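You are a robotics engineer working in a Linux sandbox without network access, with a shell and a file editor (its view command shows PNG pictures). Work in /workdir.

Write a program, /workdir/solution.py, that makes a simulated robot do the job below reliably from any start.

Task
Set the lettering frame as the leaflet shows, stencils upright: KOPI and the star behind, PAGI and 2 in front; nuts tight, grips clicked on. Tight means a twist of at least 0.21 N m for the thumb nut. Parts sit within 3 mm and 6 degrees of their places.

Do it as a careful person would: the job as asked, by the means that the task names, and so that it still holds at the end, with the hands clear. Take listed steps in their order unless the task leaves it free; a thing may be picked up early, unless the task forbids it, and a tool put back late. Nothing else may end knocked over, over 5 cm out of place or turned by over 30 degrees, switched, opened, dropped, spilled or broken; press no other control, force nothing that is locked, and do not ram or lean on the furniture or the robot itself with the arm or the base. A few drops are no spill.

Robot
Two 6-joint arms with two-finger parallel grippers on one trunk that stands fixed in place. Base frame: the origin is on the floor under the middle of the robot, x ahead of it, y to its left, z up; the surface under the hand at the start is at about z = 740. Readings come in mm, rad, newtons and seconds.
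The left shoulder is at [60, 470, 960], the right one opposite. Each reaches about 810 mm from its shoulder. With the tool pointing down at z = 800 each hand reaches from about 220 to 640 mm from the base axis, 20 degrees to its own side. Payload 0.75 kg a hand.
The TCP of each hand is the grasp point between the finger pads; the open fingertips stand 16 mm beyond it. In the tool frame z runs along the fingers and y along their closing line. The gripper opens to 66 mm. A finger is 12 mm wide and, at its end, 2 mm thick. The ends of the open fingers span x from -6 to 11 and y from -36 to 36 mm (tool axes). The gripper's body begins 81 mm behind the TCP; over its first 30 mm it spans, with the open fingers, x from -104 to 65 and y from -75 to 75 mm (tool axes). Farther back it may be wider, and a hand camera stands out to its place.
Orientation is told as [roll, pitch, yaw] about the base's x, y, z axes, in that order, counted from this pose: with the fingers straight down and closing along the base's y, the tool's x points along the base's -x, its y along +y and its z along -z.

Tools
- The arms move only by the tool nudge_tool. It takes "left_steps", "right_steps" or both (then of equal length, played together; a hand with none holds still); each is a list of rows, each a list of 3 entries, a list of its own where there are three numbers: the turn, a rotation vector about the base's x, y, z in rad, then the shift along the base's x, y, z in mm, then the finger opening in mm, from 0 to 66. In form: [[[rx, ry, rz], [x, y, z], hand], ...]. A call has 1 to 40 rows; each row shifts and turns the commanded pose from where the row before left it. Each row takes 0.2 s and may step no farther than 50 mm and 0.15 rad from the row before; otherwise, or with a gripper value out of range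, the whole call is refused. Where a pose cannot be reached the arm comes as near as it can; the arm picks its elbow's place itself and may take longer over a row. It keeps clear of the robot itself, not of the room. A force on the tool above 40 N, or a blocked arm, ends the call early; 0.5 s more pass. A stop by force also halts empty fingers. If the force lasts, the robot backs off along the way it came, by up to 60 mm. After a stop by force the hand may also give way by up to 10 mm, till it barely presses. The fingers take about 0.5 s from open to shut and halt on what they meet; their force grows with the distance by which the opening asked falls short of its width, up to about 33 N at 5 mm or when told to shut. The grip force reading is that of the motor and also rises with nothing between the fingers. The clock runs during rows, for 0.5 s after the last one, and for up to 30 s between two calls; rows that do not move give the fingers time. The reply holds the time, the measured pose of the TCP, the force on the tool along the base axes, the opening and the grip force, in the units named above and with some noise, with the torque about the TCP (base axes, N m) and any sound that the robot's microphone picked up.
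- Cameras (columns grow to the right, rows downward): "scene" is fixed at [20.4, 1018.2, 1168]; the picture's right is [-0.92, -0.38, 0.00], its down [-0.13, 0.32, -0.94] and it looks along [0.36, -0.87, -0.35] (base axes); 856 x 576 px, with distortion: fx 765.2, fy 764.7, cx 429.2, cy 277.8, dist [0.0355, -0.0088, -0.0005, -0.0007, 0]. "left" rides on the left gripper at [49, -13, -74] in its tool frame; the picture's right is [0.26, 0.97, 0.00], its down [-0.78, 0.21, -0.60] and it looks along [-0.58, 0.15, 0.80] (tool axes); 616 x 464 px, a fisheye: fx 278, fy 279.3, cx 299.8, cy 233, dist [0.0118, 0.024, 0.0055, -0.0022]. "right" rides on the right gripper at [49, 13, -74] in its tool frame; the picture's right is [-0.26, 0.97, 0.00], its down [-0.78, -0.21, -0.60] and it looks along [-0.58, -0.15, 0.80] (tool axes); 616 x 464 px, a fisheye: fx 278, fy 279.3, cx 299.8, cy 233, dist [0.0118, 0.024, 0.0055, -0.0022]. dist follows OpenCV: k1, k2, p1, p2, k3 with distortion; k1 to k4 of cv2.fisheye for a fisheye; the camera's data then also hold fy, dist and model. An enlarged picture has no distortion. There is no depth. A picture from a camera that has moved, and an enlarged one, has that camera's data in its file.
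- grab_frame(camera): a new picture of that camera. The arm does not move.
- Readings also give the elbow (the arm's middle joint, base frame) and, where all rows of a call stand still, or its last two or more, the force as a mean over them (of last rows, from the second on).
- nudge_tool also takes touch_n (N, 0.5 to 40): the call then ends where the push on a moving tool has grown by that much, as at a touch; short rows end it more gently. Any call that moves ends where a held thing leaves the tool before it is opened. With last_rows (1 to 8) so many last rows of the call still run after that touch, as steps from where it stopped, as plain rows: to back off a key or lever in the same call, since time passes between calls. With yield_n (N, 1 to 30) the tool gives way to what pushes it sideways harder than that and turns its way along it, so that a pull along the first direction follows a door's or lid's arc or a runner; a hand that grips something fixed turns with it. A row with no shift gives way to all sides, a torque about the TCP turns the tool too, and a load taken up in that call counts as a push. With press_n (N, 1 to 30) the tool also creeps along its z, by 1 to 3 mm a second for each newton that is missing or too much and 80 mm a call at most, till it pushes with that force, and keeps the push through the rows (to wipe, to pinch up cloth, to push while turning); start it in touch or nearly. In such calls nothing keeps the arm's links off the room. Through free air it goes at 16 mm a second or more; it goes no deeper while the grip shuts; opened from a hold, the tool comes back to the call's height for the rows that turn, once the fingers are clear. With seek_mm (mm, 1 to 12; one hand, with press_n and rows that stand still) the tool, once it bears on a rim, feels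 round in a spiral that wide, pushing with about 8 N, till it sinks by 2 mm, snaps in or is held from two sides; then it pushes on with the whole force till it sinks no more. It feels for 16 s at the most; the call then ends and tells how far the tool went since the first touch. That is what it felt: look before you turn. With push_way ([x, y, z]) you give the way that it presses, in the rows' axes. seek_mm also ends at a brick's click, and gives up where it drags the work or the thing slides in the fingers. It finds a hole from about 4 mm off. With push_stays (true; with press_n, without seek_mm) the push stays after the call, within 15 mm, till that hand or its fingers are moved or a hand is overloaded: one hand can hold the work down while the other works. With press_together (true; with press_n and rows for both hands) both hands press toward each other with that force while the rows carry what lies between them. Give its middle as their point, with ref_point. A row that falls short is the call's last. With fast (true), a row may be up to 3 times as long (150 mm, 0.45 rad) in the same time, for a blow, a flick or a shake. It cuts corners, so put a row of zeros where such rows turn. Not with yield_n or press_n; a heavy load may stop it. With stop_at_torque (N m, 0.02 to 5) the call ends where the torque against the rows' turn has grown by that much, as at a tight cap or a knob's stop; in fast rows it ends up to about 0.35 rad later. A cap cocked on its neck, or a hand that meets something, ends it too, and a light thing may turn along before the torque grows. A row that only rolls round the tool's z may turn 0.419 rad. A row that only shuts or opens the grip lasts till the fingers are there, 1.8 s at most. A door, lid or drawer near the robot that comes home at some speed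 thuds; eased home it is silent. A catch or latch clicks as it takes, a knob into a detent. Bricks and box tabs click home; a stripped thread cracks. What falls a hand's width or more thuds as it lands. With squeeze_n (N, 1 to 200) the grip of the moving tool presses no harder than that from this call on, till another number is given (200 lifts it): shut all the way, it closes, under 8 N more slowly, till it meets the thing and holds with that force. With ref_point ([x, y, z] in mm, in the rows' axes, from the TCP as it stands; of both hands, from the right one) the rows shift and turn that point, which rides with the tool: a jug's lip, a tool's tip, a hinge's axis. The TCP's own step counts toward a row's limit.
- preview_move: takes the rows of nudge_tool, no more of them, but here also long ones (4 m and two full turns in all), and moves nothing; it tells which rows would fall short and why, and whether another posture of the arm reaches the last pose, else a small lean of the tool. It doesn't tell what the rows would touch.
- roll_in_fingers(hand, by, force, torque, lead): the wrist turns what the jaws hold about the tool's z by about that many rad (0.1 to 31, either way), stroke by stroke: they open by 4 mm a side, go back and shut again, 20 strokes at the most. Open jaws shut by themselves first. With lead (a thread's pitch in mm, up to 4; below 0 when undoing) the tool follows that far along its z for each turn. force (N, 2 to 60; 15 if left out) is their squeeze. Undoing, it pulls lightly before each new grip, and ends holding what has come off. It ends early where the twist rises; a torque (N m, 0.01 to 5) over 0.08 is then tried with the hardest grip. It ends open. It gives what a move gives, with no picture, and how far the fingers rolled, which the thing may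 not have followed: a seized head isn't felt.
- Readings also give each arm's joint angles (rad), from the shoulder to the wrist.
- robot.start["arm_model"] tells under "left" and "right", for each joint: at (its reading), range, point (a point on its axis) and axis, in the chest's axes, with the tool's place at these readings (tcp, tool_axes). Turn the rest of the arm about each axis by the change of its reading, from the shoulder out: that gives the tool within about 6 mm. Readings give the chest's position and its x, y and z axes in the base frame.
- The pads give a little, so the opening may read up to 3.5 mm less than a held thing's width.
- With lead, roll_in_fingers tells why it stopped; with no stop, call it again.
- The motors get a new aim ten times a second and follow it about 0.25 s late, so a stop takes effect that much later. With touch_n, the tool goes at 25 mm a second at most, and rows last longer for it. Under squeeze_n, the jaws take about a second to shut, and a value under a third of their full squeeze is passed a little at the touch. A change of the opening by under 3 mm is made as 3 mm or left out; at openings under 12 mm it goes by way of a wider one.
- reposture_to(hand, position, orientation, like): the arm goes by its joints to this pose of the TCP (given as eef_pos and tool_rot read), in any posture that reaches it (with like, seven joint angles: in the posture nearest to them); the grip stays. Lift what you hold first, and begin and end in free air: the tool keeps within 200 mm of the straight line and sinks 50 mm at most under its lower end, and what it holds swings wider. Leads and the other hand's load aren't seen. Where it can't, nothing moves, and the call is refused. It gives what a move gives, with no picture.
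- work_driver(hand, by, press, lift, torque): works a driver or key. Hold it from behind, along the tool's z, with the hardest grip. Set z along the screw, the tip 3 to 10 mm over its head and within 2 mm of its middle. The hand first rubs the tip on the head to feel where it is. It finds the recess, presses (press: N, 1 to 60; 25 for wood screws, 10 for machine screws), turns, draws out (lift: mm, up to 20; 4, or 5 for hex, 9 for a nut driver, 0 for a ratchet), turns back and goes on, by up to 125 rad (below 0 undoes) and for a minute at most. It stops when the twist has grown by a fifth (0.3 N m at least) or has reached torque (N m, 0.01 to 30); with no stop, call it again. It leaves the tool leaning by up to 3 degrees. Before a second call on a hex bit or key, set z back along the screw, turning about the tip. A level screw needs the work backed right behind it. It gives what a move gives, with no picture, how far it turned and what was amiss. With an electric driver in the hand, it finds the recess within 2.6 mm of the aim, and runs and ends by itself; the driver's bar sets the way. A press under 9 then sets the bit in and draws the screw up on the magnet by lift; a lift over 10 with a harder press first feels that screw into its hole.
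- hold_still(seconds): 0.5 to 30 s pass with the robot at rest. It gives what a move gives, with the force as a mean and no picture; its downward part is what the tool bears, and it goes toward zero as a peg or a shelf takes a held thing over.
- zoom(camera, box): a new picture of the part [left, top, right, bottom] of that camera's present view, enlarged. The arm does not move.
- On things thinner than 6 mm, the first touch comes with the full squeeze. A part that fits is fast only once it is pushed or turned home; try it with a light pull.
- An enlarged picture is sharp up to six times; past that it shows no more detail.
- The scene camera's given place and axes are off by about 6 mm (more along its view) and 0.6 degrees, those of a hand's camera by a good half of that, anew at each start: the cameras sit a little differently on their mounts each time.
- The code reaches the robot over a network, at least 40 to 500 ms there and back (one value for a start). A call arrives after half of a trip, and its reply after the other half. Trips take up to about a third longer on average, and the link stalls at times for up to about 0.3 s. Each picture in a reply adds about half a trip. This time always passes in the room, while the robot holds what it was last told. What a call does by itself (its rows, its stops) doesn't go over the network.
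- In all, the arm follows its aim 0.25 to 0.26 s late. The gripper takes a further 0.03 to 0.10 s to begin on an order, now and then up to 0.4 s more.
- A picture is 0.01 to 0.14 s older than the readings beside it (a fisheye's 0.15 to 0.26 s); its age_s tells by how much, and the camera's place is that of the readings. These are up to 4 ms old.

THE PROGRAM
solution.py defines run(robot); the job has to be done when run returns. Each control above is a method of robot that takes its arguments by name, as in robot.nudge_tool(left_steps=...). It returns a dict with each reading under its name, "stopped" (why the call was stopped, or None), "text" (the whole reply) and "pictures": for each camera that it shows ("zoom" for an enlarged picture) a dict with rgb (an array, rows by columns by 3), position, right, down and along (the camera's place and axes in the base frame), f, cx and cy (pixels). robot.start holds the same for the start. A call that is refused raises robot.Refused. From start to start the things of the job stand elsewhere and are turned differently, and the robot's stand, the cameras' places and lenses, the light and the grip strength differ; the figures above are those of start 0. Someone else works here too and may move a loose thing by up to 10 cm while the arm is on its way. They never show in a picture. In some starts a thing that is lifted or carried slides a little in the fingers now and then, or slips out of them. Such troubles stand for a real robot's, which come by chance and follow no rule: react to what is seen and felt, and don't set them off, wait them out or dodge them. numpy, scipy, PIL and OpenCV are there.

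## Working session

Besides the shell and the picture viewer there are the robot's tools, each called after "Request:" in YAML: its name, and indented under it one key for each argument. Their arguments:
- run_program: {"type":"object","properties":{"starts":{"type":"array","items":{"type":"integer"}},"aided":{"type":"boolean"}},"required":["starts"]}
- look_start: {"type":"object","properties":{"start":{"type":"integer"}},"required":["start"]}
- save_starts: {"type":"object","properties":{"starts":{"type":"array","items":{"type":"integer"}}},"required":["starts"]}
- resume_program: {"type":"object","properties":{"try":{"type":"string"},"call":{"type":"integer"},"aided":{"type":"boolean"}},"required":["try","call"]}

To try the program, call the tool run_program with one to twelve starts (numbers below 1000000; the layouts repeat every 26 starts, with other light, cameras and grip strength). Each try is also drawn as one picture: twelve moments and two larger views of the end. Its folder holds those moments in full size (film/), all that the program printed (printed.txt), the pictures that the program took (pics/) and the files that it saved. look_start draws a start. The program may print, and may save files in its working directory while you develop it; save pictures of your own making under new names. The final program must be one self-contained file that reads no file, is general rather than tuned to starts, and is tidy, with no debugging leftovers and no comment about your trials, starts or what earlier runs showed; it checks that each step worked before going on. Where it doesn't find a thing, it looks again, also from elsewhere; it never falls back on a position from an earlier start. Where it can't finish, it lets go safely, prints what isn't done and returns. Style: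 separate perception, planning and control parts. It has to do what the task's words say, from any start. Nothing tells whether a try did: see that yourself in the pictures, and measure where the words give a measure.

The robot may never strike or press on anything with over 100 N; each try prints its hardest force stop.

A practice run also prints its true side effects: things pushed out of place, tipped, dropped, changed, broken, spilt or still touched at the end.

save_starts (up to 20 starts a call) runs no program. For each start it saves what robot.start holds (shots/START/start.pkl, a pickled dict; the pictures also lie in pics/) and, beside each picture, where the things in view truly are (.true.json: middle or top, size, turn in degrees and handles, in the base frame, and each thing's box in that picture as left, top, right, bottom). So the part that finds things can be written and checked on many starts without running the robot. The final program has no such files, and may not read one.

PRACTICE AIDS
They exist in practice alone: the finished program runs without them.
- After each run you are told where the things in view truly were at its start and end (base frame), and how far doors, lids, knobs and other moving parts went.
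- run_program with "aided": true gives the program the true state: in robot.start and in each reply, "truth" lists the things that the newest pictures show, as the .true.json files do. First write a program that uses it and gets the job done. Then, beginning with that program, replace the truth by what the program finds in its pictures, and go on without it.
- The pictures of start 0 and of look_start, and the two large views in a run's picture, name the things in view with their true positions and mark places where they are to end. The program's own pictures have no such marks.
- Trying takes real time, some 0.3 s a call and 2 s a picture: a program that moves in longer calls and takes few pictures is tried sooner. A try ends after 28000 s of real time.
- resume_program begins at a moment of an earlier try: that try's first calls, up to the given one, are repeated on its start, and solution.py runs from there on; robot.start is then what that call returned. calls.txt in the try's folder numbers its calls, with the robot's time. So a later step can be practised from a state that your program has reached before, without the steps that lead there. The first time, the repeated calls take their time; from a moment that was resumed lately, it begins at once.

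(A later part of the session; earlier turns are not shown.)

```bash
cd /workdir && cat src/a_geometry.py src/c_track.py
```

```text
"""Sets the lettering frame: ten stencils, the clamp plate, four thumb nuts, two lifting grips.

Perception fits models of the parts to the hands' pictures, which also calibrates the arms.
Planning picks grips, hand-overs and routes. Control moves the arms and checks each step.
Lengths are in mm, angles in rad; poses are 4 x 4 matrices in the robot's base frame.
"""
import contextlib
import copy
import functools
import itertools
import time

import cv2
import numpy as np
from scipy import ndimage
from scipy.linalg import block_diag
from scipy.optimize import linear_sum_assignment
from scipy.spatial import ConvexHull
from scipy.spatial.transform import Rotation

# =====================================================================================
# Geometry
# =====================================================================================

X, Y, Z = np.eye(3)
DEG = np.pi / 180


def unit(v):
    v = np.asarray(v, float)
    return v / (np.linalg.norm(v, axis=-1, keepdims=True) + 1e-12)


def norm(v):
    return float(np.linalg.norm(v))


def wrap(angle, period=2 * np.pi):
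    return (angle + period / 2) % period - period / 2


def turn(vector):
    """Rotation matrix of a rotation vector."""
    return cv2.Rodrigues(np.asarray(vector, float).copy())[0]


def turn_vector(matrix):
    return Rotation.from_matrix(matrix).as_rotvec()


def pose(position=(0, 0, 0), rotation=None):
    T = np.eye(4)
    T[:3, 3] = position
    if rotation is not None:
        T[:3, :3] = rotation
    return T


def flat_pose(x, y, z, yaw=0.0):
    return pose((x, y, z), turn(Z * yaw))


def inverse(T):
    return pose(-T[:3, :3].T @ T[:3, 3], T[:3, :3].T)


def apply(T, points):
    return np.asarray(points, float) @ T[:3, :3].T + T[:3, 3]


def moved(T, step):
    """T shifted by step[:3] and turned about its own origin by step[3:], both along base axes."""
    step = np.asarray(step, float)
    return pose(T[:3, 3] + step[:3], turn(step[3:]) @ T[:3, :3] if len(step) > 3 else T[:3, :3])


def gap(A, B):
    """The step that takes pose B to pose A."""
    return np.r_[A[:3, 3] - B[:3, 3], turn_vector(A[:3, :3] @ B[:3, :3].T)]


def swung(T, centre, vector):
    """T turned about a point."""
    R = turn(vector)
    return pose(centre + R @ (T[:3, 3] - centre), R @ T[:3, :3])


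def yaw_of(T):
    return float(np.arctan2(T[1, 0] - T[0, 1], T[0, 0] + T[1, 1]))


def tilt_of(T):
    return float(np.arccos(np.clip(T[2, 2], -1, 1)))


def heading(angle):
    return np.array([np.cos(angle), np.sin(angle), 0.0])


def spread(shift, angle):
    """Information matrix of a pose whose shift and turn have these standard deviations."""
    return np.diag(1 / np.r_[np.ones(3) * shift, np.ones(3) * angle] ** 2)


class Solid:
    """A convex polyhedron with one paint on top and another on its steep faces."""

    def __init__(self, points, paint, side=None):
        hull = ConvexHull(np.asarray(points, float))
        _, first, face_of = np.unique(np.round(hull.equations, 4) + 0.0, axis=0,
                                      return_index=True, return_inverse=True)
        face_of = face_of.ravel()
        self.planes = hull.equations[first]
        self.corners = hull.points[hull.vertices]
        self.paints = np.where(self.planes[:, 2] > 0.5, paint, paint if side is None else side)
        self.edges = []
        for i, (triangle, neighbours) in enumerate(zip(hull.simplices, hull.neighbors)):
            for k, j in enumerate(neighbours):
                if i < j and face_of[i] != face_of[j]:
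                    a, b = hull.points[np.delete(triangle, k)]
                    self.edges.append((a, b, face_of[i], face_of[j]))


class Shape:
    """Convex solids in one frame, with points strewn along their edges, at most so many on each."""

    def __init__(self, solids, spacing=3.0, most=200):
        self.solids = solids
        self.corners = np.vstack([s.corners for s in solids])
        self.middle = (self.corners.min(0) + self.corners.max(0)) / 2
        self.radius = np.linalg.norm(self.corners - self.middle, axis=1).max()
        rows = []
        for s in solids:
            for a, b, f, g in s.edges:
                length = norm(b - a)
                if length < 1.9:
                    continue
                count = int(np.clip(round(length / (spacing if length < 320 else 3 * spacing)), 1, most))
                for t in (np.arange(count) + 0.5) / count:
                    rows.append(np.r_[a + t * (b - a), (b - a) / length, s.planes[f, :3],
                                      s.planes[g, :3], s.paints[f], s.paints[g]])
        rows = np.array(rows)
        self.points, self.tangents = rows[:, 0:3], rows[:, 3:6]
        self.normals = rows[:, 6:12].reshape(-1, 2, 3)
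        self.paints = rows[:, 12:].astype(int)

    def cast(self, origin, rays):
        """Distance and paint of the first face that each ray meets (shape axes)."""
        depth, paint = np.full(len(rays), np.inf), np.zeros(len(rays), int)
        for s in self.solids:
            middle = (s.corners.min(0) + s.corners.max(0)) / 2 - origin
            radius2 = ((s.corners - origin - middle) ** 2).sum(1).max()
            near = np.flatnonzero(middle @ middle - np.maximum(rays @ middle, 0) ** 2 <= radius2)
            if not len(near):
                continue
            slope = rays[near] @ s.planes[:, :3].T
            slope[slope == 0] = 1e-9
            t = -(s.planes[:, :3] @ origin + s.planes[:, 3]) / slope
            entry = np.where(slope < 0, t, -np.inf)
            face = entry.argmax(1)
            first = entry[np.arange(len(near)), face]
            hit = (first < np.where(slope > 0, t, np.inf).min(1)) & (first > 0) & (first < depth[near])
            depth[near[hit]], paint[near[hit]] = first[hit], s.paints[face[hit]]
        return depth, paint


def box(xs, ys, zs, paint, side=None, bevel=0.0):
    """A cuboid; the bevel takes off its upper edges."""
    (x0, x1), (y0, y1), (z0, z1) = sorted(xs), sorted(ys), sorted(zs)
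    bx, by = np.ones(2) * bevel
    points = list(itertools.product((x0, x1), (y0, y1), (z0, z1 - max(bx, by))))
    points += list(itertools.product((x0 + bx, x1 - bx), (y0 + by, y1 - by), (z1,)))
    return Solid(np.unique(points, axis=0), paint, side)


def lathe(profile, paint, side=None, centre=(0, 0), facets=16):
    """A faceted solid of revolution about z; the profile lists (radius to the corners, height)."""
    angles = (np.arange(facets) + 0.5) * 2 * np.pi / facets
    return Solid([(centre[0] + r * np.cos(a), centre[1] + r * np.sin(a), z)
                  for r, z in profile for a in angles], paint, side)


class Body:
    """A shape at a pose."""

    def __init__(self, shape, T, name=""):
        self.shape, self.T, self.name = shape, T, name

    @property
    def at(self):
        return self.T[:3, 3]


def cast(bodies, origin, rays):
    """Distance, paint and body index of what each ray meets first."""
    depth = np.full(len(rays), np.inf)
    paint, owner = np.zeros(len(rays), int), np.full(len(rays), -1)
    for index, body in enumerate(bodies):
        middle = apply(body.T, body.shape.middle) - origin
        near = np.flatnonzero(middle @ middle - np.maximum(rays @ middle, 0) ** 2 <= body.shape.radius ** 2)
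        if len(near):
            d, p = body.shape.cast(apply(inverse(body.T), origin), rays[near] @ body.T[:3, :3])
            closer = d < depth[near]
            chosen = near[closer]
            depth[chosen], paint[chosen], owner[chosen] = d[closer], p[closer], index
    return depth, paint, owner


# =====================================================================================
# Perception: pictures and model fitting
# =====================================================================================

LOOK_NOISE = np.array([0.45, 0.1, 0.06])
SCATTER = np.random.default_rng(0).standard_normal((1500, 6)) * np.linspace(0.7, 2, 1500)[:, None]


class View:
    """A picture with its camera's lens and pose (axes: right, down, along)."""

    def __init__(self, picture):
        self.rgb = np.ascontiguousarray(picture["rgb"])
        u, _, v = np.linalg.svd(np.array([picture[k] for k in ("right", "down", "along")], float).T)
        self.told = pose(picture["position"], u @ v)
        self.T = self.told.copy()
        self.focal = np.array([picture["f"], picture.get("fy", picture["f"])], float)
        self.centre = np.array([picture["cx"], picture["cy"]], float)
        self.fisheye = picture.get("model") == "fisheye"
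        self.k = np.array(picture.get("dist", np.zeros(4)), float)
        red, green, blue = cv2.split(np.log(cv2.GaussianBlur(self.colour, (0, 0), 0.8) + 8))
        self.looks = cv2.merge([(red + green + blue) / 3, red - blue, red - green])
        self.carried, self._blurred = [], (0, self.looks)

    @property
    def at(self):
        return self.T[:3, 3]

    @property
    def colour(self):
        return self.rgb.astype(np.float32)

    @property
    def hand(self):
        """The bodies that ride with the camera."""
        return [Body(b.shape, self.T @ b.T, b.name) for b in self.carried]

    def blurred(self, sigma):
        if self._blurred[0] != sigma:
            self._blurred = sigma, cv2.GaussianBlur(self.looks, (0, 0), sigma)
        return self._blurred[1]

    def _bend(self, t2):
        k = self.k
        if self.fisheye:
            return 1 + t2 * (k[0] + t2 * (k[1] + t2 * (k[2] + t2 * k[3])))
        return 1 + t2 * (k[0] + t2 * k[1])

    def project(self, points):
        q = (np.asarray(points, float) - self.at) @ self.T[:3, :3]
        r = np.hypot(q[..., 0], q[..., 1]) + 1e-9
        t = np.arctan2(r, q[..., 2])
        t = np.minimum(t, 1.5) if self.fisheye else np.tan(np.minimum(t, 1.05))
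        return q[..., :2] * (t * self._bend(t * t) / r)[..., None] * self.focal + self.centre

    def rays(self, pixels):
        q = (np.asarray(pixels, float) - self.centre) / self.focal
        bent = np.linalg.norm(q, axis=-1) + 1e-9
        t = bent
        for _ in range(6):
            t = bent / self._bend(t * t)
        t = t if self.fisheye else np.arctan(t)
        return np.concatenate([q * (np.sin(t) / bent)[..., None], np.cos(t)[..., None]], -1) @ self.T[:3, :3].T

    def on_level(self, pixels, z):
        """Where the rays through these pixels meet the level z."""
        rays = self.rays(pixels)
        return self.at + rays * ((z - self.at[2]) / np.minimum(rays[..., 2], -1e-3))[..., None]

    def inside(self, pixels, margin=4):
        height, width = self.rgb.shape[:2]
        ok = ((pixels > margin) & (pixels < (width - 1 - margin, height - 1 - margin))).all(-1)
        if self.fisheye:
            ok &= np.linalg.norm(pixels - (width / 2, height / 2), axis=-1) < 0.49 * width - margin
        return ok

    @staticmethod
    def sample(image, pixels):
        flat = np.asarray(pixels, np.float32).reshape(-1, 2)
        count = len(flat)
        flat = np.resize(flat, (count // 1024 + 1, 1024, 2))
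        values = cv2.remap(image, flat, None, cv2.INTER_LINEAR, borderMode=cv2.BORDER_REPLICATE)
        return values.reshape((-1,) + image.shape[2:])[:count].reshape(np.shape(pixels)[:-1] + image.shape[2:])

    def visible(self, points, bodies, slack=1.5):
        """Whether the points are in the picture and nothing of the bodies or the hand hides them."""
        offsets = points - self.at
        depth = cast(list(bodies) + self.hand, self.at, unit(offsets))[0]
        return self.inside(self.project(points)) & (depth > np.linalg.norm(offsets, axis=1) - slack)


class Outline:
    """Points at which a body's paint should end against another paint in one view."""

    def __init__(self, view, body, scene, limit=500, behind=UNKNOWN, clear=3.0):
        self.view, self.body = view, body
        shape, R = body.shape, body.T[:3, :3]
        points = apply(body.T, shape.points)
        facing = np.einsum("ijk,ik->ij", shape.normals, unit(view.at - points) @ R)
        paint = np.where(facing[:, 0] > facing[:, 1], shape.paints[:, 0], shape.paints[:, 1])
        front = facing > 0
        crease = front.all(1) & (shape.paints.max(1) == GREY_SIDE) & (shape.paints.min(1) == GREY)
        keep = np.flatnonzero(((front[:, 0] != front[:, 1]) & (paint != UNKNOWN) | crease)
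                              & view.inside(view.project(points)))
        if len(keep) > 3 * limit:
            keep = keep[np.linspace(0, len(keep) - 1, 3 * limit).astype(int)]
        points, paint, crease = points[keep], np.where(crease, GREY, paint)[keep], crease[keep]
        tangents = shape.tangents[keep] @ R.T
        outward = np.where(crease[:, None], shape.normals[keep].sum(1) * (1, 1, 0), shape.normals[keep].sum(1)) @ R.T
        pixels = view.project(points)
        along = view.project(points + tangents * 0.2) - pixels
        normals = unit(along)[:, ::-1] * (1, -1)
        sign = np.sign(((view.project(points + outward * 0.2) - pixels) * normals).sum(1))
        normals *= sign[:, None]
        bodies = [body] + [b for b in list(scene) + view.hand if b is not body]
        probes = pixels + normals * np.array([-0.7, 1.2, clear])[:, None, None]
        depth, found, owner = (a.reshape(3, -1) for a in cast(bodies, view.at, view.rays(probes.reshape(-1, 2))))
        distance = np.linalg.norm(points - view.at, axis=1)
        found = np.where(owner < 0, behind, found)
        good = (owner[0] == 0) & (depth[0] > distance - 2.5) & (found[1] == found[2]) & (found[1] != paint)
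        good &= (depth[1] > distance - 3) & (owner[1] == owner[2]) & (np.linalg.norm(along, axis=1) > 0.02)
        good &= (found[0] != found[1]) & ~((owner[1] == 0) & (found[1] == GREY))
        step = (LOOKS[found[1]] - LOOKS[paint]) / LOOK_NOISE
        size = np.linalg.norm(step, axis=1)
        good &= np.nan_to_num(size) > 0.8
        good = np.flatnonzero(good)
        if len(good) > limit:
            good = good[np.linspace(0, len(good) - 1, limit).astype(int)]
        self.local = shape.points[keep][good]
        self.normals = normals[good]
        self.weights = (step[good] / size[good, None] / LOOK_NOISE).astype(np.float32)
        self.contrast = size[good]
        self.targets, self.found = pixels[good], np.zeros(len(good), bool)

    def __len__(self):
        return len(self.local)

    def pixels(self):
        return self.view.project(apply(self.body.T, self.local))

    def _profiles(self, image, pixels, offsets):
        across = self.normals[:, None, :] * offsets[None, :, None]
        along = self.normals[:, None, ::-1] * (1.3, -1.3)
        return sum(self.view.sample(image, pixels[:, None] + across + k * along) for k in (-1, 0, 1)) / 3

    def search(self, reach):
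        """Finds the expected step of colour within so many pixels across each point."""
        if not len(self):
            return
        pixels, rows = self.pixels(), np.arange(len(self))
        offsets = np.arange(-reach - 1.5, reach + 1.6, 0.5)
        values = np.einsum("ijk,ik->ij", self._profiles(self.view.looks, pixels, offsets), self.weights)
        steps = (values[:, 6:] - values[:, :-6]) / self.contrast[:, None]
        offsets = offsets[3:-3]
        sharp = values[:, 4:-2] - values[:, 2:-4]
        peak = np.zeros(steps.shape, bool)
        peak[:, 1:-1] = (sharp[:, 1:-1] >= sharp[:, :-2]) & (sharp[:, 1:-1] > sharp[:, 2:])
        merit = np.where(peak, np.minimum(steps, 0.8) * (1 - 0.5 * (offsets / reach) ** 2), 0)
        best = merit.argmax(1)
        self.found = (merit[rows, best] > 0) & (steps[rows, best] > 0.2)
        self.targets = pixels + self.normals * offsets[best, None]
        # The edge lies where the colours of its two sides are mixed half and half.
        fine = np.arange(-2.0, 2.1, 0.5)
        colours = self._profiles(self.view.colour, self.targets, fine)
        first, change = colours[:, 0], colours[:, -1] - colours[:, 0]
        share = np.einsum("ijk,ik->ij", colours - first[:, None], change) / ((change ** 2).sum(1)[:, None] + 1e-6)
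        area = (np.clip(share, 0, 1).sum(1) - 0.5) * 0.5
        self.targets += self.normals * np.clip(2.0 - area, -1, 1)[:, None]

    def misses(self):
        return ((self.pixels() - self.targets) * self.normals).sum(1)

    def slopes(self):
        """The points and how their misses change as they move."""
        points = apply(self.body.T, self.local)
        shifted = self.view.project(points + 0.1 * np.eye(3)[:, None]) - self.view.project(points)
        return points, (shifted * self.normals).sum(2).T / 0.1

    def agreement(self, tolerance=1.3):
        """How many of the points have their edge."""
        return int((self.found & (np.abs(self.misses()) < tolerance)).sum()) if len(self) else 0


def fit(pairs, things, expected, information, scene, reaches=(8, 4, 2.5), riders=(), **outline_options):
    """Moves things (views or bodies) till the outlines of the (view, body) pairs lie on the pictures' edges.

    The information matrix holds them to their expected poses; the riders go with the last of the things.
    Returns the outlines and the poses' covariance.
    """
    slot = {id(thing): slice(6 * i, 6 * i + 6) for i, thing in enumerate(things)}
    outlines = []
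    for turn_number, reach in enumerate(reaches):
        if turn_number == 0 or reaches[turn_number - 1] > 3:
            outlines = [Outline(view, body, scene, **outline_options) for view, body in pairs]
        for outline in outlines:
            outline.search(reach)
        for scale in np.geomspace(reach * 0.7, max(reach * 0.2, 0.6), 4):
            H = information.copy()
            g = information @ np.concatenate([gap(thing.T, T) for thing, T in zip(things, expected)])
            for outline in filter(len, outlines):
                miss = outline.misses()
                points, slopes = outline.slopes()
                weight = outline.found / (1 + (miss / scale) ** 2) ** 2 / max(scale, 1.2) ** 2
                J = np.zeros((len(miss), len(g)))
                for thing, sign in ((things[-1] if outline.body in riders else outline.body, 1), (outline.view, -1)):
                    if id(thing) in slot:
                        J[:, slot[id(thing)]] = sign * np.c_[slopes, np.cross(points - thing.at, slopes)]
                H += J.T @ (J * weight[:, None])
                g += J.T @ (miss * weight)
            step = -np.linalg.solve(H, g)
            for thing in things:
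                before, thing.T = thing.T, moved(thing.T, step[slot[id(thing)]])
            for rider in riders:
                rider.T = things[-1].T @ inverse(before) @ rider.T
    return outlines, np.linalg.inv(H)


def agreement(outlines, tolerance=1.3):
    """The share of outline points that have their edge, and their number."""
    count = sum(o.agreement(tolerance) for o in outlines)
    return count / max(sum(map(len, outlines)), 1), count


def merit_of(outlines, tolerance=0.9):
    """From 0 to 1: how closely the outlines lie on the pictures' edges; few points count for less."""
    misses = np.concatenate([np.where(o.found, o.misses(), 99) for o in outlines if len(o)] + [[99] * 6])
    return float(np.exp(-0.5 * (misses / tolerance) ** 2).mean())


def edge_scores(outlines, pixel_sets, blur):
    """For each trial placing of the outlines' points, how much of the expected steps is there."""
    view = outlines[0].view
    looks = view.blurred(blur / 2)
    normals = np.vstack([o.normals for o in outlines]) * blur
    weights = np.vstack([o.weights / o.contrast[:, None] for o in outlines])
    steps = view.sample(looks, pixel_sets + normals) - view.sample(looks, pixel_sets - normals)
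    return (np.clip((steps * weights).sum(-1), -0.2, 0.7) * view.inside(pixel_sets)).mean(-1)


def aim_view(view, bodies, scene, angle, rolls=(0,)):
    """Coarse search for a view's orientation within this angle."""
    outlines = [o for o in (Outline(view, b, scene, 300 // len(bodies) + 40) for b in bodies) if len(o)]
    if not outlines:
        return
    points = np.vstack([apply(o.body.T, o.local) for o in outlines]) - view.at
    blur = max(2.5, angle * view.focal[0] / 8)
    grid = np.arange(-angle, angle + 1e-6, blur / view.focal[0])
    trials = np.array(list(itertools.product(grid, grid, rolls))) @ view.T[:3, :3].T
    pixels = view.project(np.einsum("nj,tjk->tnk", points, Rotation.from_rotvec(trials).as_matrix()) + view.at)
    scores = edge_scores(outlines, pixels, blur) * (1 - 0.1 * (trials ** 2).sum(1) / angle ** 2)
    view.T = moved(view.T, np.r_[0, 0, 0, trials[scores.argmax()]])


def promising_poses(body, views, scene, information, behind, count):
    """So many poses of a body, about as far off as the information allows, at which its edges match best."""
    outlines = [o for o in (Outline(view, body, scene, 80, behind) for view in views) if len(o)]
    if not outlines:
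        return []
    steps = SCATTER @ np.linalg.cholesky(np.linalg.inv(information)).T
    turns = Rotation.from_rotvec(steps[:, 3:]).as_matrix().swapaxes(1, 2)
    pixels = [o.view.project(o.local @ body.T[:3, :3].T @ turns + body.at + steps[:, None, :3]) for o in outlines]
    scores = sum(len(o) * edge_scores([o], placings, 4) for o, placings in zip(outlines, pixels))
    pixels, poses = np.hstack(pixels), []
    for _ in range(count):
        best = scores.argmax()
        poses.append(moved(body.T, steps[best]))
        scores[np.linalg.norm(pixels - pixels[best], axis=2).mean(1) < 5] = -np.inf
    return poses
```

```bash
cd /workdir && cat src/d_calibration.py src/d_sight.py; cat dev/final_check.py
```

```text
# =====================================================================================
# Perception: where the hands truly are
# =====================================================================================

HANDS = ("left", "right")
ARM_SPREAD = np.repeat([2 * DEG, 2 * DEG, 0.7 * DEG, 0.7 * DEG, 6, 0.3 * DEG, 5, 0.6 * DEG], 3)
STANCE, SLIDE, STATES = slice(48, 51), slice(51, 54), 54
VIEW_NOISE = np.linalg.inv(spread(0.3, 0.1 * DEG))
FRAME_NOISE = np.linalg.inv(spread(0.03, 0.01 * DEG))


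def carried_over(lever):
    """Turns a step of one point of a rigid body into the step of the point at this lever."""
    return np.block([[np.eye(3), -np.cross(np.eye(3), lever)], [np.zeros((3, 3)), np.eye(3)]])


def both(rotation):
    """A rotation that acts on a step's shift and on its turn."""
    return np.kron(np.eye(2), rotation)


class Calibration:
    """Estimates the errors in the motors' readings from what the cameras see.

    The bench stays where it was first seen. Each arm has joint offsets (6), joint sag (6), a step of
    its foot (6) and a step of its camera on the mount (6). Then come the robot's stance against the
    bench and the frame's slide on the board (x, y and yaw each).
    """

    def __init__(self, chains, mounts):
        self.chains, self.told_mounts, self.bench = chains, mounts, np.eye(4)
        self.slots = {hand: slice(24 * i, 24 * i + 24) for i, hand in enumerate(HANDS)}
        self.state = np.zeros(STATES)
        self.covariance = np.diag(np.r_[ARM_SPREAD, ARM_SPREAD, 40, 40, 10 * DEG, 0.1, 0.1, 0.03 * DEG] ** 2)
        self.prior, self.sightings = (self.state, self.covariance), []

    def level_step(self, slot):
        x, y, yaw = self.state[slot]
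        return moved(swung(np.eye(4), self.bench[:3, 3], Z * yaw), (x, y, 0))

    @property
    def stance(self):
        return self.level_step(STANCE)

    @property
    def frame(self):
        return self.level_step(SLIDE) @ self.bench

    def foot(self, hand):
        x = self.state[self.slots[hand]]
        return self.stance @ moved(swung(np.eye(4), self.chains[hand].shoulder, x[15:18]), x[12:15])

    def mount(self, hand):
        return moved(self.told_mounts[hand], self.state[self.slots[hand]][18:])

    def joint_errors(self, hand, jacobian):
        x = self.state[self.slots[hand]]
        return x[:6] - x[6:12] * jacobian[2] / 500

    def tool(self, hand, reading):
        """The true pose of a tool whose pose reads like this."""
        chain = self.chains[hand]
        q = chain.solve(reading)
        nominal, jacobian = chain.forward(q)
        return self.foot(hand) @ chain.forward(q + self.joint_errors(hand, jacobian))[0] @ inverse(nominal) @ reading

    def reading(self, hand, tool):
        """How the pose reads when the tool truly is here."""
        to_arm = inverse(self.foot(hand))
        reading = to_arm @ tool
        for _ in range(3):
            reading = moved(reading, gap(to_arm @ tool, to_arm @ self.tool(hand, reading)))
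        return reading

    def expect_view(self, hand, reading):
        """The poses of a camera and of the frame, how they move with the state, and their noise."""
        chain, tool = self.chains[hand], self.tool(hand, reading)
        camera = tool @ self.mount(hand)
        q, foot, stance = chain.solve(reading), self.foot(hand), self.stance
        jacobian = chain.forward(q)[1]
        joints = (carried_over(camera[:3, 3] - tool[:3, 3]) @ both(foot[:3, :3])
                  @ chain.forward(q + self.joint_errors(hand, jacobian))[1])
        slopes = np.zeros((12, STATES))
        slopes[:6, self.slots[hand]] = np.c_[
            joints, -joints * jacobian[2] / 500,
            carried_over(camera[:3, 3] - apply(foot, chain.shoulder)) @ both(stance[:3, :3]), both(tool[:3, :3])]
        slopes[:6, STANCE] = carried_over(camera[:3, 3] - apply(stance, self.bench[:3, 3]))[:, [0, 1, 5]]
        slopes[6:, SLIDE] = np.eye(6)[:, [0, 1, 5]]
        return [camera, self.frame], slopes, block_diag(VIEW_NOISE, FRAME_NOISE)

    def expect_mount(self, hand):
        """The same for a camera's pose on its hand."""
        return [self.mount(hand)], np.eye(STATES)[self.slots[hand]][18:], VIEW_NOISE

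    def doubt(self, slopes, noise):
        return slopes @ self.covariance @ slopes.T + noise

    def learn(self, expect, poses, information, remaining):
        """Takes in the poses that a picture gave, fitted with this information and left with this covariance."""
        expected, _, noise = expect()
        firmness = np.linalg.inv(remaining) - information
        pull = information @ np.concatenate([gap(a, b) for a, b in zip(poses, expected)])
        softening = np.linalg.inv(np.eye(len(pull)) + firmness @ noise)
        self.sightings.append((expect, poses, softening @ firmness, softening @ pull))
        for _ in range(2):
            H = np.linalg.inv(self.prior[1])
            g = H @ (self.prior[0] - self.state)
            for expect, poses, firmness, pull in self.sightings:
                expected, slopes, _ = expect()
                H += slopes.T @ firmness @ slopes
                g += slopes.T @ (pull + firmness @ np.concatenate([gap(a, b) for a, b in zip(poses, expected)]))
            self.covariance = np.linalg.inv(H)
            self.state = self.state + self.covariance @ g

    def put_frame(self, T, shift, angle):
        """The frame has been slid to about this pose, and may have taken the board along a little."""
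        self.state, self.covariance = self.state.copy(), self.covariance.copy()
        self.covariance[STANCE, STANCE] += np.diag([2, 2, 0.3 * DEG]) ** 2
        self.state[SLIDE] = *(T - self.bench)[:2, 3], wrap(yaw_of(T) - yaw_of(self.bench))
        self.loosen_frame(shift, angle)

    def loosen_frame(self, shift=1.5, angle=0.4 * DEG):
        """The frame was touched and may have slid by about this much."""
        self.covariance = (self.covariance + self.covariance.T) / 2
        self.covariance[SLIDE, SLIDE] += np.diag([shift, shift, angle]) ** 2
        self.prior, self.sightings = (self.state, self.covariance), []


# =====================================================================================
# Perception: the hands' cameras
# =====================================================================================

class Scene:
    """What is known of the things on the bench."""

    def __init__(self):
        self.frame, self.bench = Body(FRAME, np.eye(4), "frame"), Body(BENCH, np.eye(4), "bench")
        self.parts, self.kept_free = [], []
        self.fitted = {}      # the parts that are on the frame, with their poses in its axes

    def put_frame(self, T):
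        self.frame.T = T
        for part, place in self.fitted.items():
            part.T = T @ place

    @property
    def loose(self):
        return [part for part in self.parts if part not in self.fitted]

    @property
    def clamped(self):
        return any(part.shape is PLATE for part in self.fitted)

    @property
    def fixtures(self):
        return [self.frame, self.bench]

    @property
    def bodies(self):
        return self.fixtures + self.parts

    @contextlib.contextmanager
    def without(self, *parts):
        before, self.parts = self.parts, [part for part in self.parts if part not in parts]
        try:
            yield
        finally:
            self.parts = before + [part for part in self.parts if part not in before]


class Sight:
    """Turns the hands' pictures into views whose poses are known against the bench."""

    def __init__(self, calibration, scene):
        self.calibration, self.scene, self.calibrated = calibration, scene, set()

    def view(self, picture, hand, opening, load=None, grip=None):
        view = View(picture)
        view.side, view.opening, view.load, view.grip, view.placed = hand, opening, load, grip, False
        view.reading = view.told @ inverse(self.calibration.told_mounts[hand])
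        self.predict(view)
        return view

    def predict(self, view):
        """Puts the view and the frame where the calibration expects them; returns the covariance of that."""
        (view.T, frame), slopes, noise = self.calibration.expect_view(view.side, view.reading)
        self.scene.put_frame(frame)
        view.mount = self.calibration.mount(view.side)
        tool = inverse(view.mount)
        view.carried = hand_bodies(tool, view.opening)
        if view.load:
            view.carried.append(Body(view.load.shape, tool @ inverse(view.grip)))
        return self.calibration.doubt(slopes, noise)

    @staticmethod
    def enlarged(picture, view):
        """The view of an enlarged picture that was taken from the same place as this view."""
        close = View(picture)
        step = inverse(view.told) @ close.told
        close.T, close.mount = view.T @ step, view.mount @ step
        close.carried = [Body(body.shape, inverse(step) @ body.T) for body in view.carried]
        return close

    def find_frame(self, view):
        """Localises a view of a hand that is not yet calibrated; True if the frame was found."""
        for x, y, yaw in flat_guesses([view], FRAME, BOARD_Z + FRAME_TOP, (250, 800), (-400, 600),
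                                      np.arange(-30, 31, 5) * DEG, 3):
            seen = flat_pose(x, y, BOARD_Z, yaw)
            if not self.calibrated:
                self.calibration.bench = self.scene.bench.T = seen
            if self.localise(view, self.calibration.frame @ inverse(seen)):
                self.calibrated.add(view.side)
                return True
        return False

    def follow_frame(self, view):
        """Looks for a frame that has slid far from where it was; True if the view shows it."""
        before = self.calibration.frame
        shape, level = (PLATE, PLATE_Z + 5) if self.scene.clamped else (FRAME, FRAME_TOP)
        xs, ys = before[:2, 3, None] + (-330, 330)
        for x, y, yaw in flat_guesses([view], shape, BOARD_Z + level, xs, ys, np.arange(-45, 46, 5) * DEG, 3):
            self.calibration.put_frame(flat_pose(x, y, BOARD_Z, yaw), 5, 2 * DEG)
            if self.localise(view):
                return True
        self.calibration.put_frame(before, 5, 2 * DEG)
        self.predict(view)
        return False

    def localise(self, view, hint=np.eye(4), learn=True):
        """Fits a view to the frame and the bench and lets the calibration learn from it; True if it fits."""
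        scene = self.scene
        doubt = self.predict(view)
        expected = [view.T, scene.frame.T]
        vague = np.sqrt((np.diag(doubt)[3:6] + (np.diag(doubt)[:3] + np.diag(doubt)[6:9]) / 250 ** 2).max())
        best, landmarks = None, scene.fixtures + [part for part in scene.fitted if part.shape is PLATE]
        for wide in (False, True) if vague < 0.5 * DEG else (True,):
            view.T = hint @ expected[0]
            scene.put_frame(expected[1])
            information = np.linalg.inv(doubt * (4 if wide and vague < 0.5 * DEG else 1))
            if wide:
                angle = np.clip(2.5 * vague, 2 * DEG, 8 * DEG)
                aim_view(view, landmarks, scene.bodies, angle, np.linspace(-angle, angle, 5) / 2)
            outlines, remaining = fit([(view, body) for body in landmarks], [view, scene.frame], expected, information,
                                      scene.bodies, (8, 5, 5, 4, 2.5) if wide else (4, 2.5), list(scene.fitted))
            share, count = agreement(outlines)
            step = np.r_[gap(view.T, expected[0]), gap(scene.frame.T, expected[1])]
            least_share, least_count = (0.65, 150 if vague > 2 * DEG else 40 if share > 0.82 else 60) if wide else (0.55, 30)
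            good = share > least_share and count > least_count and step @ information @ step < 60
            if not best and not wide or good and (not best or count > 1.15 * best[0]): view.share, view.step, view.count, view.chi, view.wide = share, step, count, step @ information @ step, wide #DEV
            if not hasattr(view,'share'): view.share, view.step, view.count, view.chi, view.wide = share, step, count, step @ information @ step, wide #DEV
            if good and (not best or count > 1.15 * best[0]):
                best = count, [view.T, scene.frame.T], information, remaining
            if share > 0.8 or count < 60 * share:
                break
        view.placed = best is not None
        view.contrary = not view.placed and share < 0.35 and sum(map(len, outlines)) > 100
        if best and learn:
            self.calibration.learn(functools.partial(self.calibration.expect_view, view.side, view.reading), *best[1:])
        self.predict(view)
        if best:
            view.T = best[1][0]
        return view.placed

    def fit_mount(self, view):
        """Learns the camera's place on the hand from the outline of the empty fingers."""
        expect = functools.partial(self.calibration.expect_mount, view.side)
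        probe, hand = copy.copy(view), hand_bodies(np.eye(4), view.opening)
        (probe.T,), slopes, noise = expect()
        probe.carried, doubt = [], self.calibration.doubt(slopes, noise)
        reaches = (22, 14, 8, 4, 2.5) if np.trace(doubt[:3, :3]) > 4 else (5, 3, 2.5)
        information = np.linalg.inv(doubt)
        outlines, remaining = fit([(probe, tip) for tip in hand[:2]], [probe], [probe.T], information, hand, reaches,
                                  behind=METAL)
        view.mshare=[agreement([outline])[0] for outline in outlines] #DEV
        if min(agreement([outline])[0] for outline in outlines) > 0.76:
            self.calibration.learn(expect, [probe.T], information, remaining)

    def fit_grip(self, view, part, grip):
        """The tool's pose in the axes of the part that it holds, as the view shows it, and the fit's merit.

        A part that does not fit as it was taken may have swivelled between the pads.
        """
        probe, tool = copy.copy(view), view.T @ inverse(view.mount)
        probe.carried = view.carried[:-1]
        axes = both(tool[:3, :3])
        information = axes @ spread((2.5, 1, 2.5), np.array([1.5, 5, 1.5]) * DEG) @ axes.T
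        reaches = (12, 8, 4, 2.5) if view.fisheye else (24, 12, 6, 3)
        fits = []
        for swivel in np.array([0, 12, -12, 24, -24, 36, -36]) * DEG:
            held = Body(part.shape, tool @ swung(inverse(grip), PAD, Y * swivel))
            merit = refit(held, [probe], self.scene, information, reaches, METAL, 2 if swivel else 4)
            fits.append((merit - 0.1 * bool(swivel), inverse(held.T) @ tool))
            if not swivel or fits[-1][0]>=max(f[0] for f in fits): view.held=held #DEV
            if fits[0][0] > 0.5 or part.shape is PLATE:
                break
        if len(fits)>1: say('  swivels',np.array([f[0] for f in fits])*100) #DEV
        merit, seen = max(fits, key=lambda result: result[0])
        return (seen if merit > 0.42 else grip), merit

    @staticmethod
    def fit_post(view, rims, foot):
        """How far a stud or pin with these rims truly stands from this foot, or None if the view does not show it."""
< truncated lines 305-3102 >
...t)[:3, 3], 22, (self.on_frame(seat) @ arm.grip)[2, 3] - 3)
            if self.link.snaps > snaps or gap(arm.tool, level)[2] < -5:
                self.release(arm)
                return
            self.move(arm, [moved(arm.tool, 15 * Z)], speed=8)
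            self.calibration.loosen_frame()
        raise Trouble("the grip does not go over its pin")

    def push_home(self, knob, force):
        """Presses on the top of a grip with the shut fingers."""
        top = apply(knob.T, Z * KNOB.corners[:, 2].max())
        arm, tool = self.reach_for(poking_tools(top + 3 * Z), 0)
        arm.press(top, force, tool[2, 3] - 12)
        self.move(arm, [moved(tool, 25 * Z)])


# =====================================================================================
# The job
# =====================================================================================

TRIES = 7
MISHAPS = (Trouble, ArithmeticError, LookupError, ValueError, cv2.error)


class Job(Fitter):
    """The leaflet's steps. Each looks whether it has worked, and can be begun again after a trouble."""

    def __init__(self, robot):
        super().__init__(robot)
        self.studs = [Stud(x * STUD_X, y * STUD_Y) for x, y in ((1, -1), (-1, 1), (1, 1), (-1, -1))]

    def steps(self):
        return [("finding the frame and the parts", self.get_ready),
                ("bringing the frame within reach", self.pull_frame),
                ("the back row", functools.partial(self.set_row, ROW_X)),
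                ("the front row", functools.partial(self.set_row, -ROW_X)),
                ("the clamp plate", self.clamp_stencils),
                ("the nuts", self.set_nuts),
                ("tightening the nuts", self.tighten_nuts),
                ("the grips", self.set_grips),
                ("putting the frame back", self.return_frame)]

    def attempt(self, step, *arguments):
        """Tries a step till it has worked, and looks again after each trouble."""
        self.shunned = []
        for number in range(TRIES):
            try:
                if number:
                    self.recover()
                    self.inspect(pose((-40, 0, FRAME_TOP)), 210)
                if number == 3:
                    self.survey()
                return step(*arguments)
            except MISHAPS as mishap:
                if number >= (3 if isinstance(mishap, OutOfReach) else TRIES - 1):
                    raise
                print(f"Looking again: {mishap}.")

    def work_through(self, step):
        """Does one of the steps; where no hand reaches, the frame is brought nearer."""
        for _ in range(2):
            with contextlib.suppress(OutOfReach):
                return step()
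            self.recover()
            self.pull_frame(25)
        return step()

    def is_filled(self, place):
        return any(np.array_equal(place, taken) for taken in self.scene.fitted.values())

    def leave(self):
        """Lets go of everything, sees that the frame is back, and takes the hands away."""
        for step in (self.recover, self.return_frame):
            with contextlib.suppress(*MISHAPS):
                step()
        for arm in self.arms.values():
            if arm.load:
                self.release(arm)
            for _ in range(2):
                with contextlib.suppress(Trouble):
                    self.park(arm)

    def get_ready(self):
        self.find_frame()
        for shift in SURVEY_SHIFTS:
            if any(map(self.missing, STOCK)):
                self.attempt(self.survey, shift)
        self.scene.kept_free += [Body(SLATS, part.T) for part in self.scene.parts if part.shape is PLATE]

    # ----- The frame

    def clear_away(self, zone):
        """Moves one nut or grip out of a zone; False if none is left in it."""
        heights = height_map([zone])
        names = {part.name for part in self.scene.loose} | set(self.missing(NUT) + self.missing(KNOB))
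        parts = [part for name in ("nut", "grip") if name in names for part in self.find(name)
                 if heights[map_cells(apply(part.T, PART_SKINS[part.shape]))].max() > TABLE_Z]
        if not parts:
            return False
        part = max(parts, key=lambda part: part.at[1])
        with self.scene.without(part):
            planner = Planner(part, Room(self.scene, zone, Body(STENCILS_PLACE, zone.T)), self.reaches)
        goals = planner.stores(zone.T)
        if not goals:
            raise Trouble("there is no room on the board")
        self.lay(self.bring([part], goals))
        return True

    def slide_frame(self, goal, slack=12):
        """Takes the frame by its front rail and slides it to within so much of this pose."""
        for _ in range(3):
            frame = self.scene.frame.T
            if norm(gap(frame, goal)[:3]) < slack and norm(gap(frame, goal)[3:]) < slack / 2 * DEG:
                return
            tools = rail_tools(frame, PLATE_Z + 2.5 if self.scene.clamped else LEDGE + 3.5)
            arm, _ = self.reach_for(tools, 41, goal @ inverse(frame))
            arm.fingers(0)
            if not 21 < arm.opening < 34:
                raise Trouble("the fingers did not close on the rail")
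            grip = inverse(self.scene.frame.T) @ arm.tool
            arm.drag(goal @ grip)
            self.put_frame(arm.tool @ inverse(grip))
            arm.fingers(39)
            self.move(arm, [moved(arm.tool, 35 * Z)], speed=20)
            self.inspect(pose((-40, 0, FRAME_TOP)), 190)
        raise Trouble("the frame does not follow the hand")

    def pull_frame(self, more=0):
        """Brings the frame within easy reach, and at least so much nearer than it has been."""
        self.pull = max(needed_pull(self.origin, self.reaches), min(self.pull + more, LONGEST_PULL))
        if self.pull:
            for _ in range(10):
                if not self.attempt(self.clear_away, swept_zone(self.origin, self.pull)):
                    break
            self.attempt(self.slide_frame, self.workplace)

    def return_frame(self):
        """Slides the frame back to where it stood, or nearly, if it is far from there."""
        away = gap(self.scene.frame.T, self.origin)[:3]
        if self.sight.calibrated and norm(away) > 35:
            self.attempt(self.slide_frame, moved(self.origin, 12 * unit(away)), 24)

    # ----- Stencils and plate

    def seen_miss(self, part, place):
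        """Looks at a part that has been put at a place on the frame; returns how far from there it is."""
        self.calibration.loosen_frame()
        places = [place] + [inverse(self.scene.frame.T) @ part.T] * (norm(self.miss(part, place)[:3]) > 2)
        for closer_look in (False, True):
            views = self.inspect(place, 130 + part.shape.radius / 2) if closer_look else [self.picture(self.busy)]
            if views and views[0].placed and self.refit(part, views, False, list(map(self.on_frame, places))):
                self.check_sign(part, views[0])
                miss = self.miss(part, place)
                return miss
        self.lose(part)
        raise Trouble("the part is not where it was put")

    def is_in(self, stencil, pocket, slack=1.0):
        miss = self.miss(stencil, pocket) / slack
        return norm(miss[:2]) < 2.5 and miss[2] < 1.6 and norm(miss[3:]) < 2.5 * DEG

    def set_stencil(self, sign, pocket):
        """Puts a stencil into a pocket, unless one is there; one that rides on the pocket's rim is picked up again."""
        parts = self.find(sign)
        stencil = next((part for part in parts if self.is_in(part, pocket, 2)), None)
        if stencil:
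            self.seen_miss(stencil, pocket)
        if not stencil or not self.is_in(stencil, pocket):
            hop = self.bring(parts, [(moved(self.on_frame(pocket), Z * rise), cost)
                                     for rise, cost in ((2, 0), (5, 0.5), (8, 1.3))])
            stencil, place = hop.part, pose((*pocket[:2, 3], hop.rest[2, 3] - BOARD_Z))
            self.place(self.arms[hop.side], lambda: self.on_frame(place), 1.5)
            stencil.T = self.on_frame(pocket)
            self.seen_miss(stencil, pocket)
        if not self.is_in(stencil, pocket):
            raise Trouble("the stencil has not sunk into its pocket")
        self.scene.fitted[stencil] = pocket

    def review_stencils(self):
        """Looks over both rows; a stencil that does not seem to be in its pocket any more counts as loose again."""
        views = [view for y in (PITCH, -PITCH) for x in ROWS for view in self.inspect(pose((x, y, FRAME_TOP)), 170)]
        for stencil, pocket in list(self.scene.fitted.items()):
            near = nearest_views(views, stencil.at, self.scene, 2)
            if self.is_shown(stencil, near) and not (self.refit(stencil, near, False) and self.is_in(stencil, pocket, 2)):
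                del self.scene.fitted[stencil]

    def set_row(self, x):
        """Fills a row from the pocket that is hardest to reach on; one that can't be filled yet waits for the others."""
        todo = [(sign, pose((x, (2 - k) * PITCH, LEDGE + 8))) for k, sign in enumerate(ROWS[x])]
        todo = [(sign, pocket) for sign, pocket in todo if not self.is_filled(pocket)]
        todo.sort(key=lambda item: -min(norm(self.on_frame(item[1])[:3, 3] - arm.chain.shoulder) for arm in self.arms.values()))
        failures = 0
        while todo:
            try:
                self.attempt(self.set_stencil, *todo[0])
                todo, failures = todo[1:], 0
            except Trouble:
                todo, failures = todo[1:] + todo[:1], failures + 1
                if failures >= len(todo):
                    raise
                self.recover()

    def lower_plate(self, arm, seat):
        """Brings the plate in the hand over the studs, and down onto the stencils.

        The camera tells least well how the plate sits along its length, so the tries are spread out that way.
        """
        def tool(height, along=0.0):
            return self.on_frame(moved(seat, (0, along, height))) @ arm.grip

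        above, taken = STUD_TOP + 5 - PLATE_Z, seat @ arm.grip
        self.travel(arm, tool(above + 14), headroom=10)
        self.check_grip(arm)
        for along in (0, 2, -2, 4, -4, 0, 6, -6):
            self.steady(arm, tool(above + 6, along), 1.5, 2.5, 0.5 * DEG)
            self.check_grip(arm)
            along += np.clip(gap(taken, seat @ arm.grip)[1] / 2, -2, 2)
            self.steady(arm, tool(above + 4, along), 0.8, 2.0, 0.4 * DEG)
            self.move(arm, [tool(above - 9, along)], speed=3, free=False)
            if gap(arm.tool, tool(above))[2] < -4:
                arm.follow([tool(-4, along)], speed=4, free=False)
                return
            self.move(arm, [tool(above + 12, along)], speed=8)
            self.calibration.loosen_frame()
        raise Trouble("the plate does not go over the studs")

    def set_plate(self):
        def is_on():
            miss = self.miss(plate, seat)
            return norm(miss[:2]) < 4 and miss[2] < 3 and tilt_of(plate.T) < 2 * DEG and abs(wrap(miss[5], np.pi)) < 2 * DEG

        plate, seat = self.find("plate")[0], pose((0, 0, PLATE_Z))
        if not is_on():
            hop = self.bring([plate], [(self.on_frame(seat), 0)])
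            arm = self.arms[hop.side]
            arm.lag.forget(3, 0.005)
            self.lower_plate(arm, seat if hop.rest[0, 0] > 0 else seat @ flat_pose(0, 0, 0, np.pi))
            self.release(arm, 50)
            arm.lag.forget(3, 0.005)
        miss = self.seen_miss(plate, seat)
        if not is_on():
            raise Trouble("the plate has not sunk onto the stencils")
        self.scene.fitted[plate] = moved(seat, np.r_[miss[:2], 0, 0, 0, miss[5]])

    def clamp_stencils(self):
        """Puts the plate on, once it is certain that all stencils are still in their pockets."""
        self.attempt(self.review_stencils)
        for x in ROWS:
            self.set_row(x)
        self.attempt(self.set_plate)

    # ----- Nuts and grips

    def set_nut(self, stud):
        """Puts a nut on a stud, unless one is there, and runs it down to the plate."""
        if stud.nut and not self.check_nut(stud) and not stud.engaged:
            self.lose(stud.nut)
            stud.clear()
        if not stud.nut:
            hop = self.bring(self.find("nut"), [(self.on_frame(stud.place(NUT_START + 5)), 0)], (0, -FLAT))
            stud.yaw = yaw_of(inverse(self.scene.frame.T) @ hop.rest)
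            self.start_nut(self.arms[hop.side], stud)
        if not any(self.run_down(stud, NUT_Z + 0.2) for _ in range(3)):
            if not stud.engaged:
                del self.scene.fitted[stud.nut]
                stud.clear()
            raise Trouble("the nut does not run down")

    def set_nuts(self):
        for stud in self.studs:
            self.attempt(self.set_nut, stud)

    def tighten_nuts(self):
        """Goes round crosswise till the nuts stay as they are, since each that bites may ease the others."""
        for number in range(6):
            angles = [self.attempt(self.tighten, stud) for stud in self.studs]
            if all(stud.tight for stud in self.studs) and number and max(angles[1:]) < 20 * DEG:
                return
        if not all(stud.tight for stud in self.studs):
            raise Trouble("a nut does not get tight")

    def set_grip(self, seat, snaps):
        """Puts a grip on its pin, unless one is there, and presses till more than so many snaps have been heard."""
        def is_on(part):
            miss = self.miss(part, seat)
            return norm(miss[:2]) < 7 and miss[2] < 9 and tilt_of(part.T) < 12 * DEG

        knobs = self.find("grip")
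        knob = next(filter(is_on, knobs), None)
        if not knob:
            hop = self.bring(knobs, [(self.on_frame(seat), 0)])
            knob = hop.part
            self.put_on_pin(self.arms[hop.side], pose(seat[:3, 3], (inverse(self.scene.frame.T) @ hop.rest)[:3, :3]))
        for force in (28, 33, None):
            if self.link.snaps > snaps:
                break
            miss = self.seen_miss(knob, seat)
            if not is_on(knob) or not force and miss[2] > 1.2:
                raise Trouble("the grip does not click on")
            if force:
                self.push_home(knob, force)
        self.scene.fitted[knob], knob.T = seat, self.on_frame(seat)

    def set_grips(self):
        for seat in (pose((0, y, KNOB_Z)) for y in (PIN_Y, -PIN_Y)):
            if not self.is_filled(seat):
                self.attempt(self.set_grip, seat, self.link.snaps)


def run(robot):
    job = Job(robot)
    steps = job.steps()
    try:
        while steps:
            job.work_through(steps[0][1])
            del steps[0]
        print(f"The lettering frame is set; each nut took at least {min(stud.twist for stud in job.studs):.2f} N m.")
    except MISHAPS as mishap:
        print(f"Stopped: {mishap}. Not done: {', '.join(name for name, _ in steps)}.")
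    finally:
        job.leave()
```

```bash
cd /workdir && ls && cat dev/mk.sh dev/final.sh dev/full.py && wc -l src/*.py
```

```text
dev
pics
runs
shots
solution.py
src
start0
cd /workdir; cat src/*.py dev/tail.py $1 > solution.py; python3 -c "exec(open(\"solution.py\").read())"
cd /workdir; cat src/*.py | grep -v '#DEV' > ${1:-solution.py}; python3 -c "exec(open('${1:-solution.py}').read())"

   206 src/a_geometry.py
   182 src/b_models.py
   270 src/c_track.py
   128 src/d_calibration.py
   346 src/d_find.py
   188 src/d_sight.py
   100 src/e_kinematics.py
   161 src/f_room.py
   330 src/g_plan.py
   244 src/h_arm.py
   236 src/i_work.py
   191 src/i_work2.py
   305 src/i_work3.py
   328 src/j_job.py
     7 src/z_dev.py
  3222 total
```

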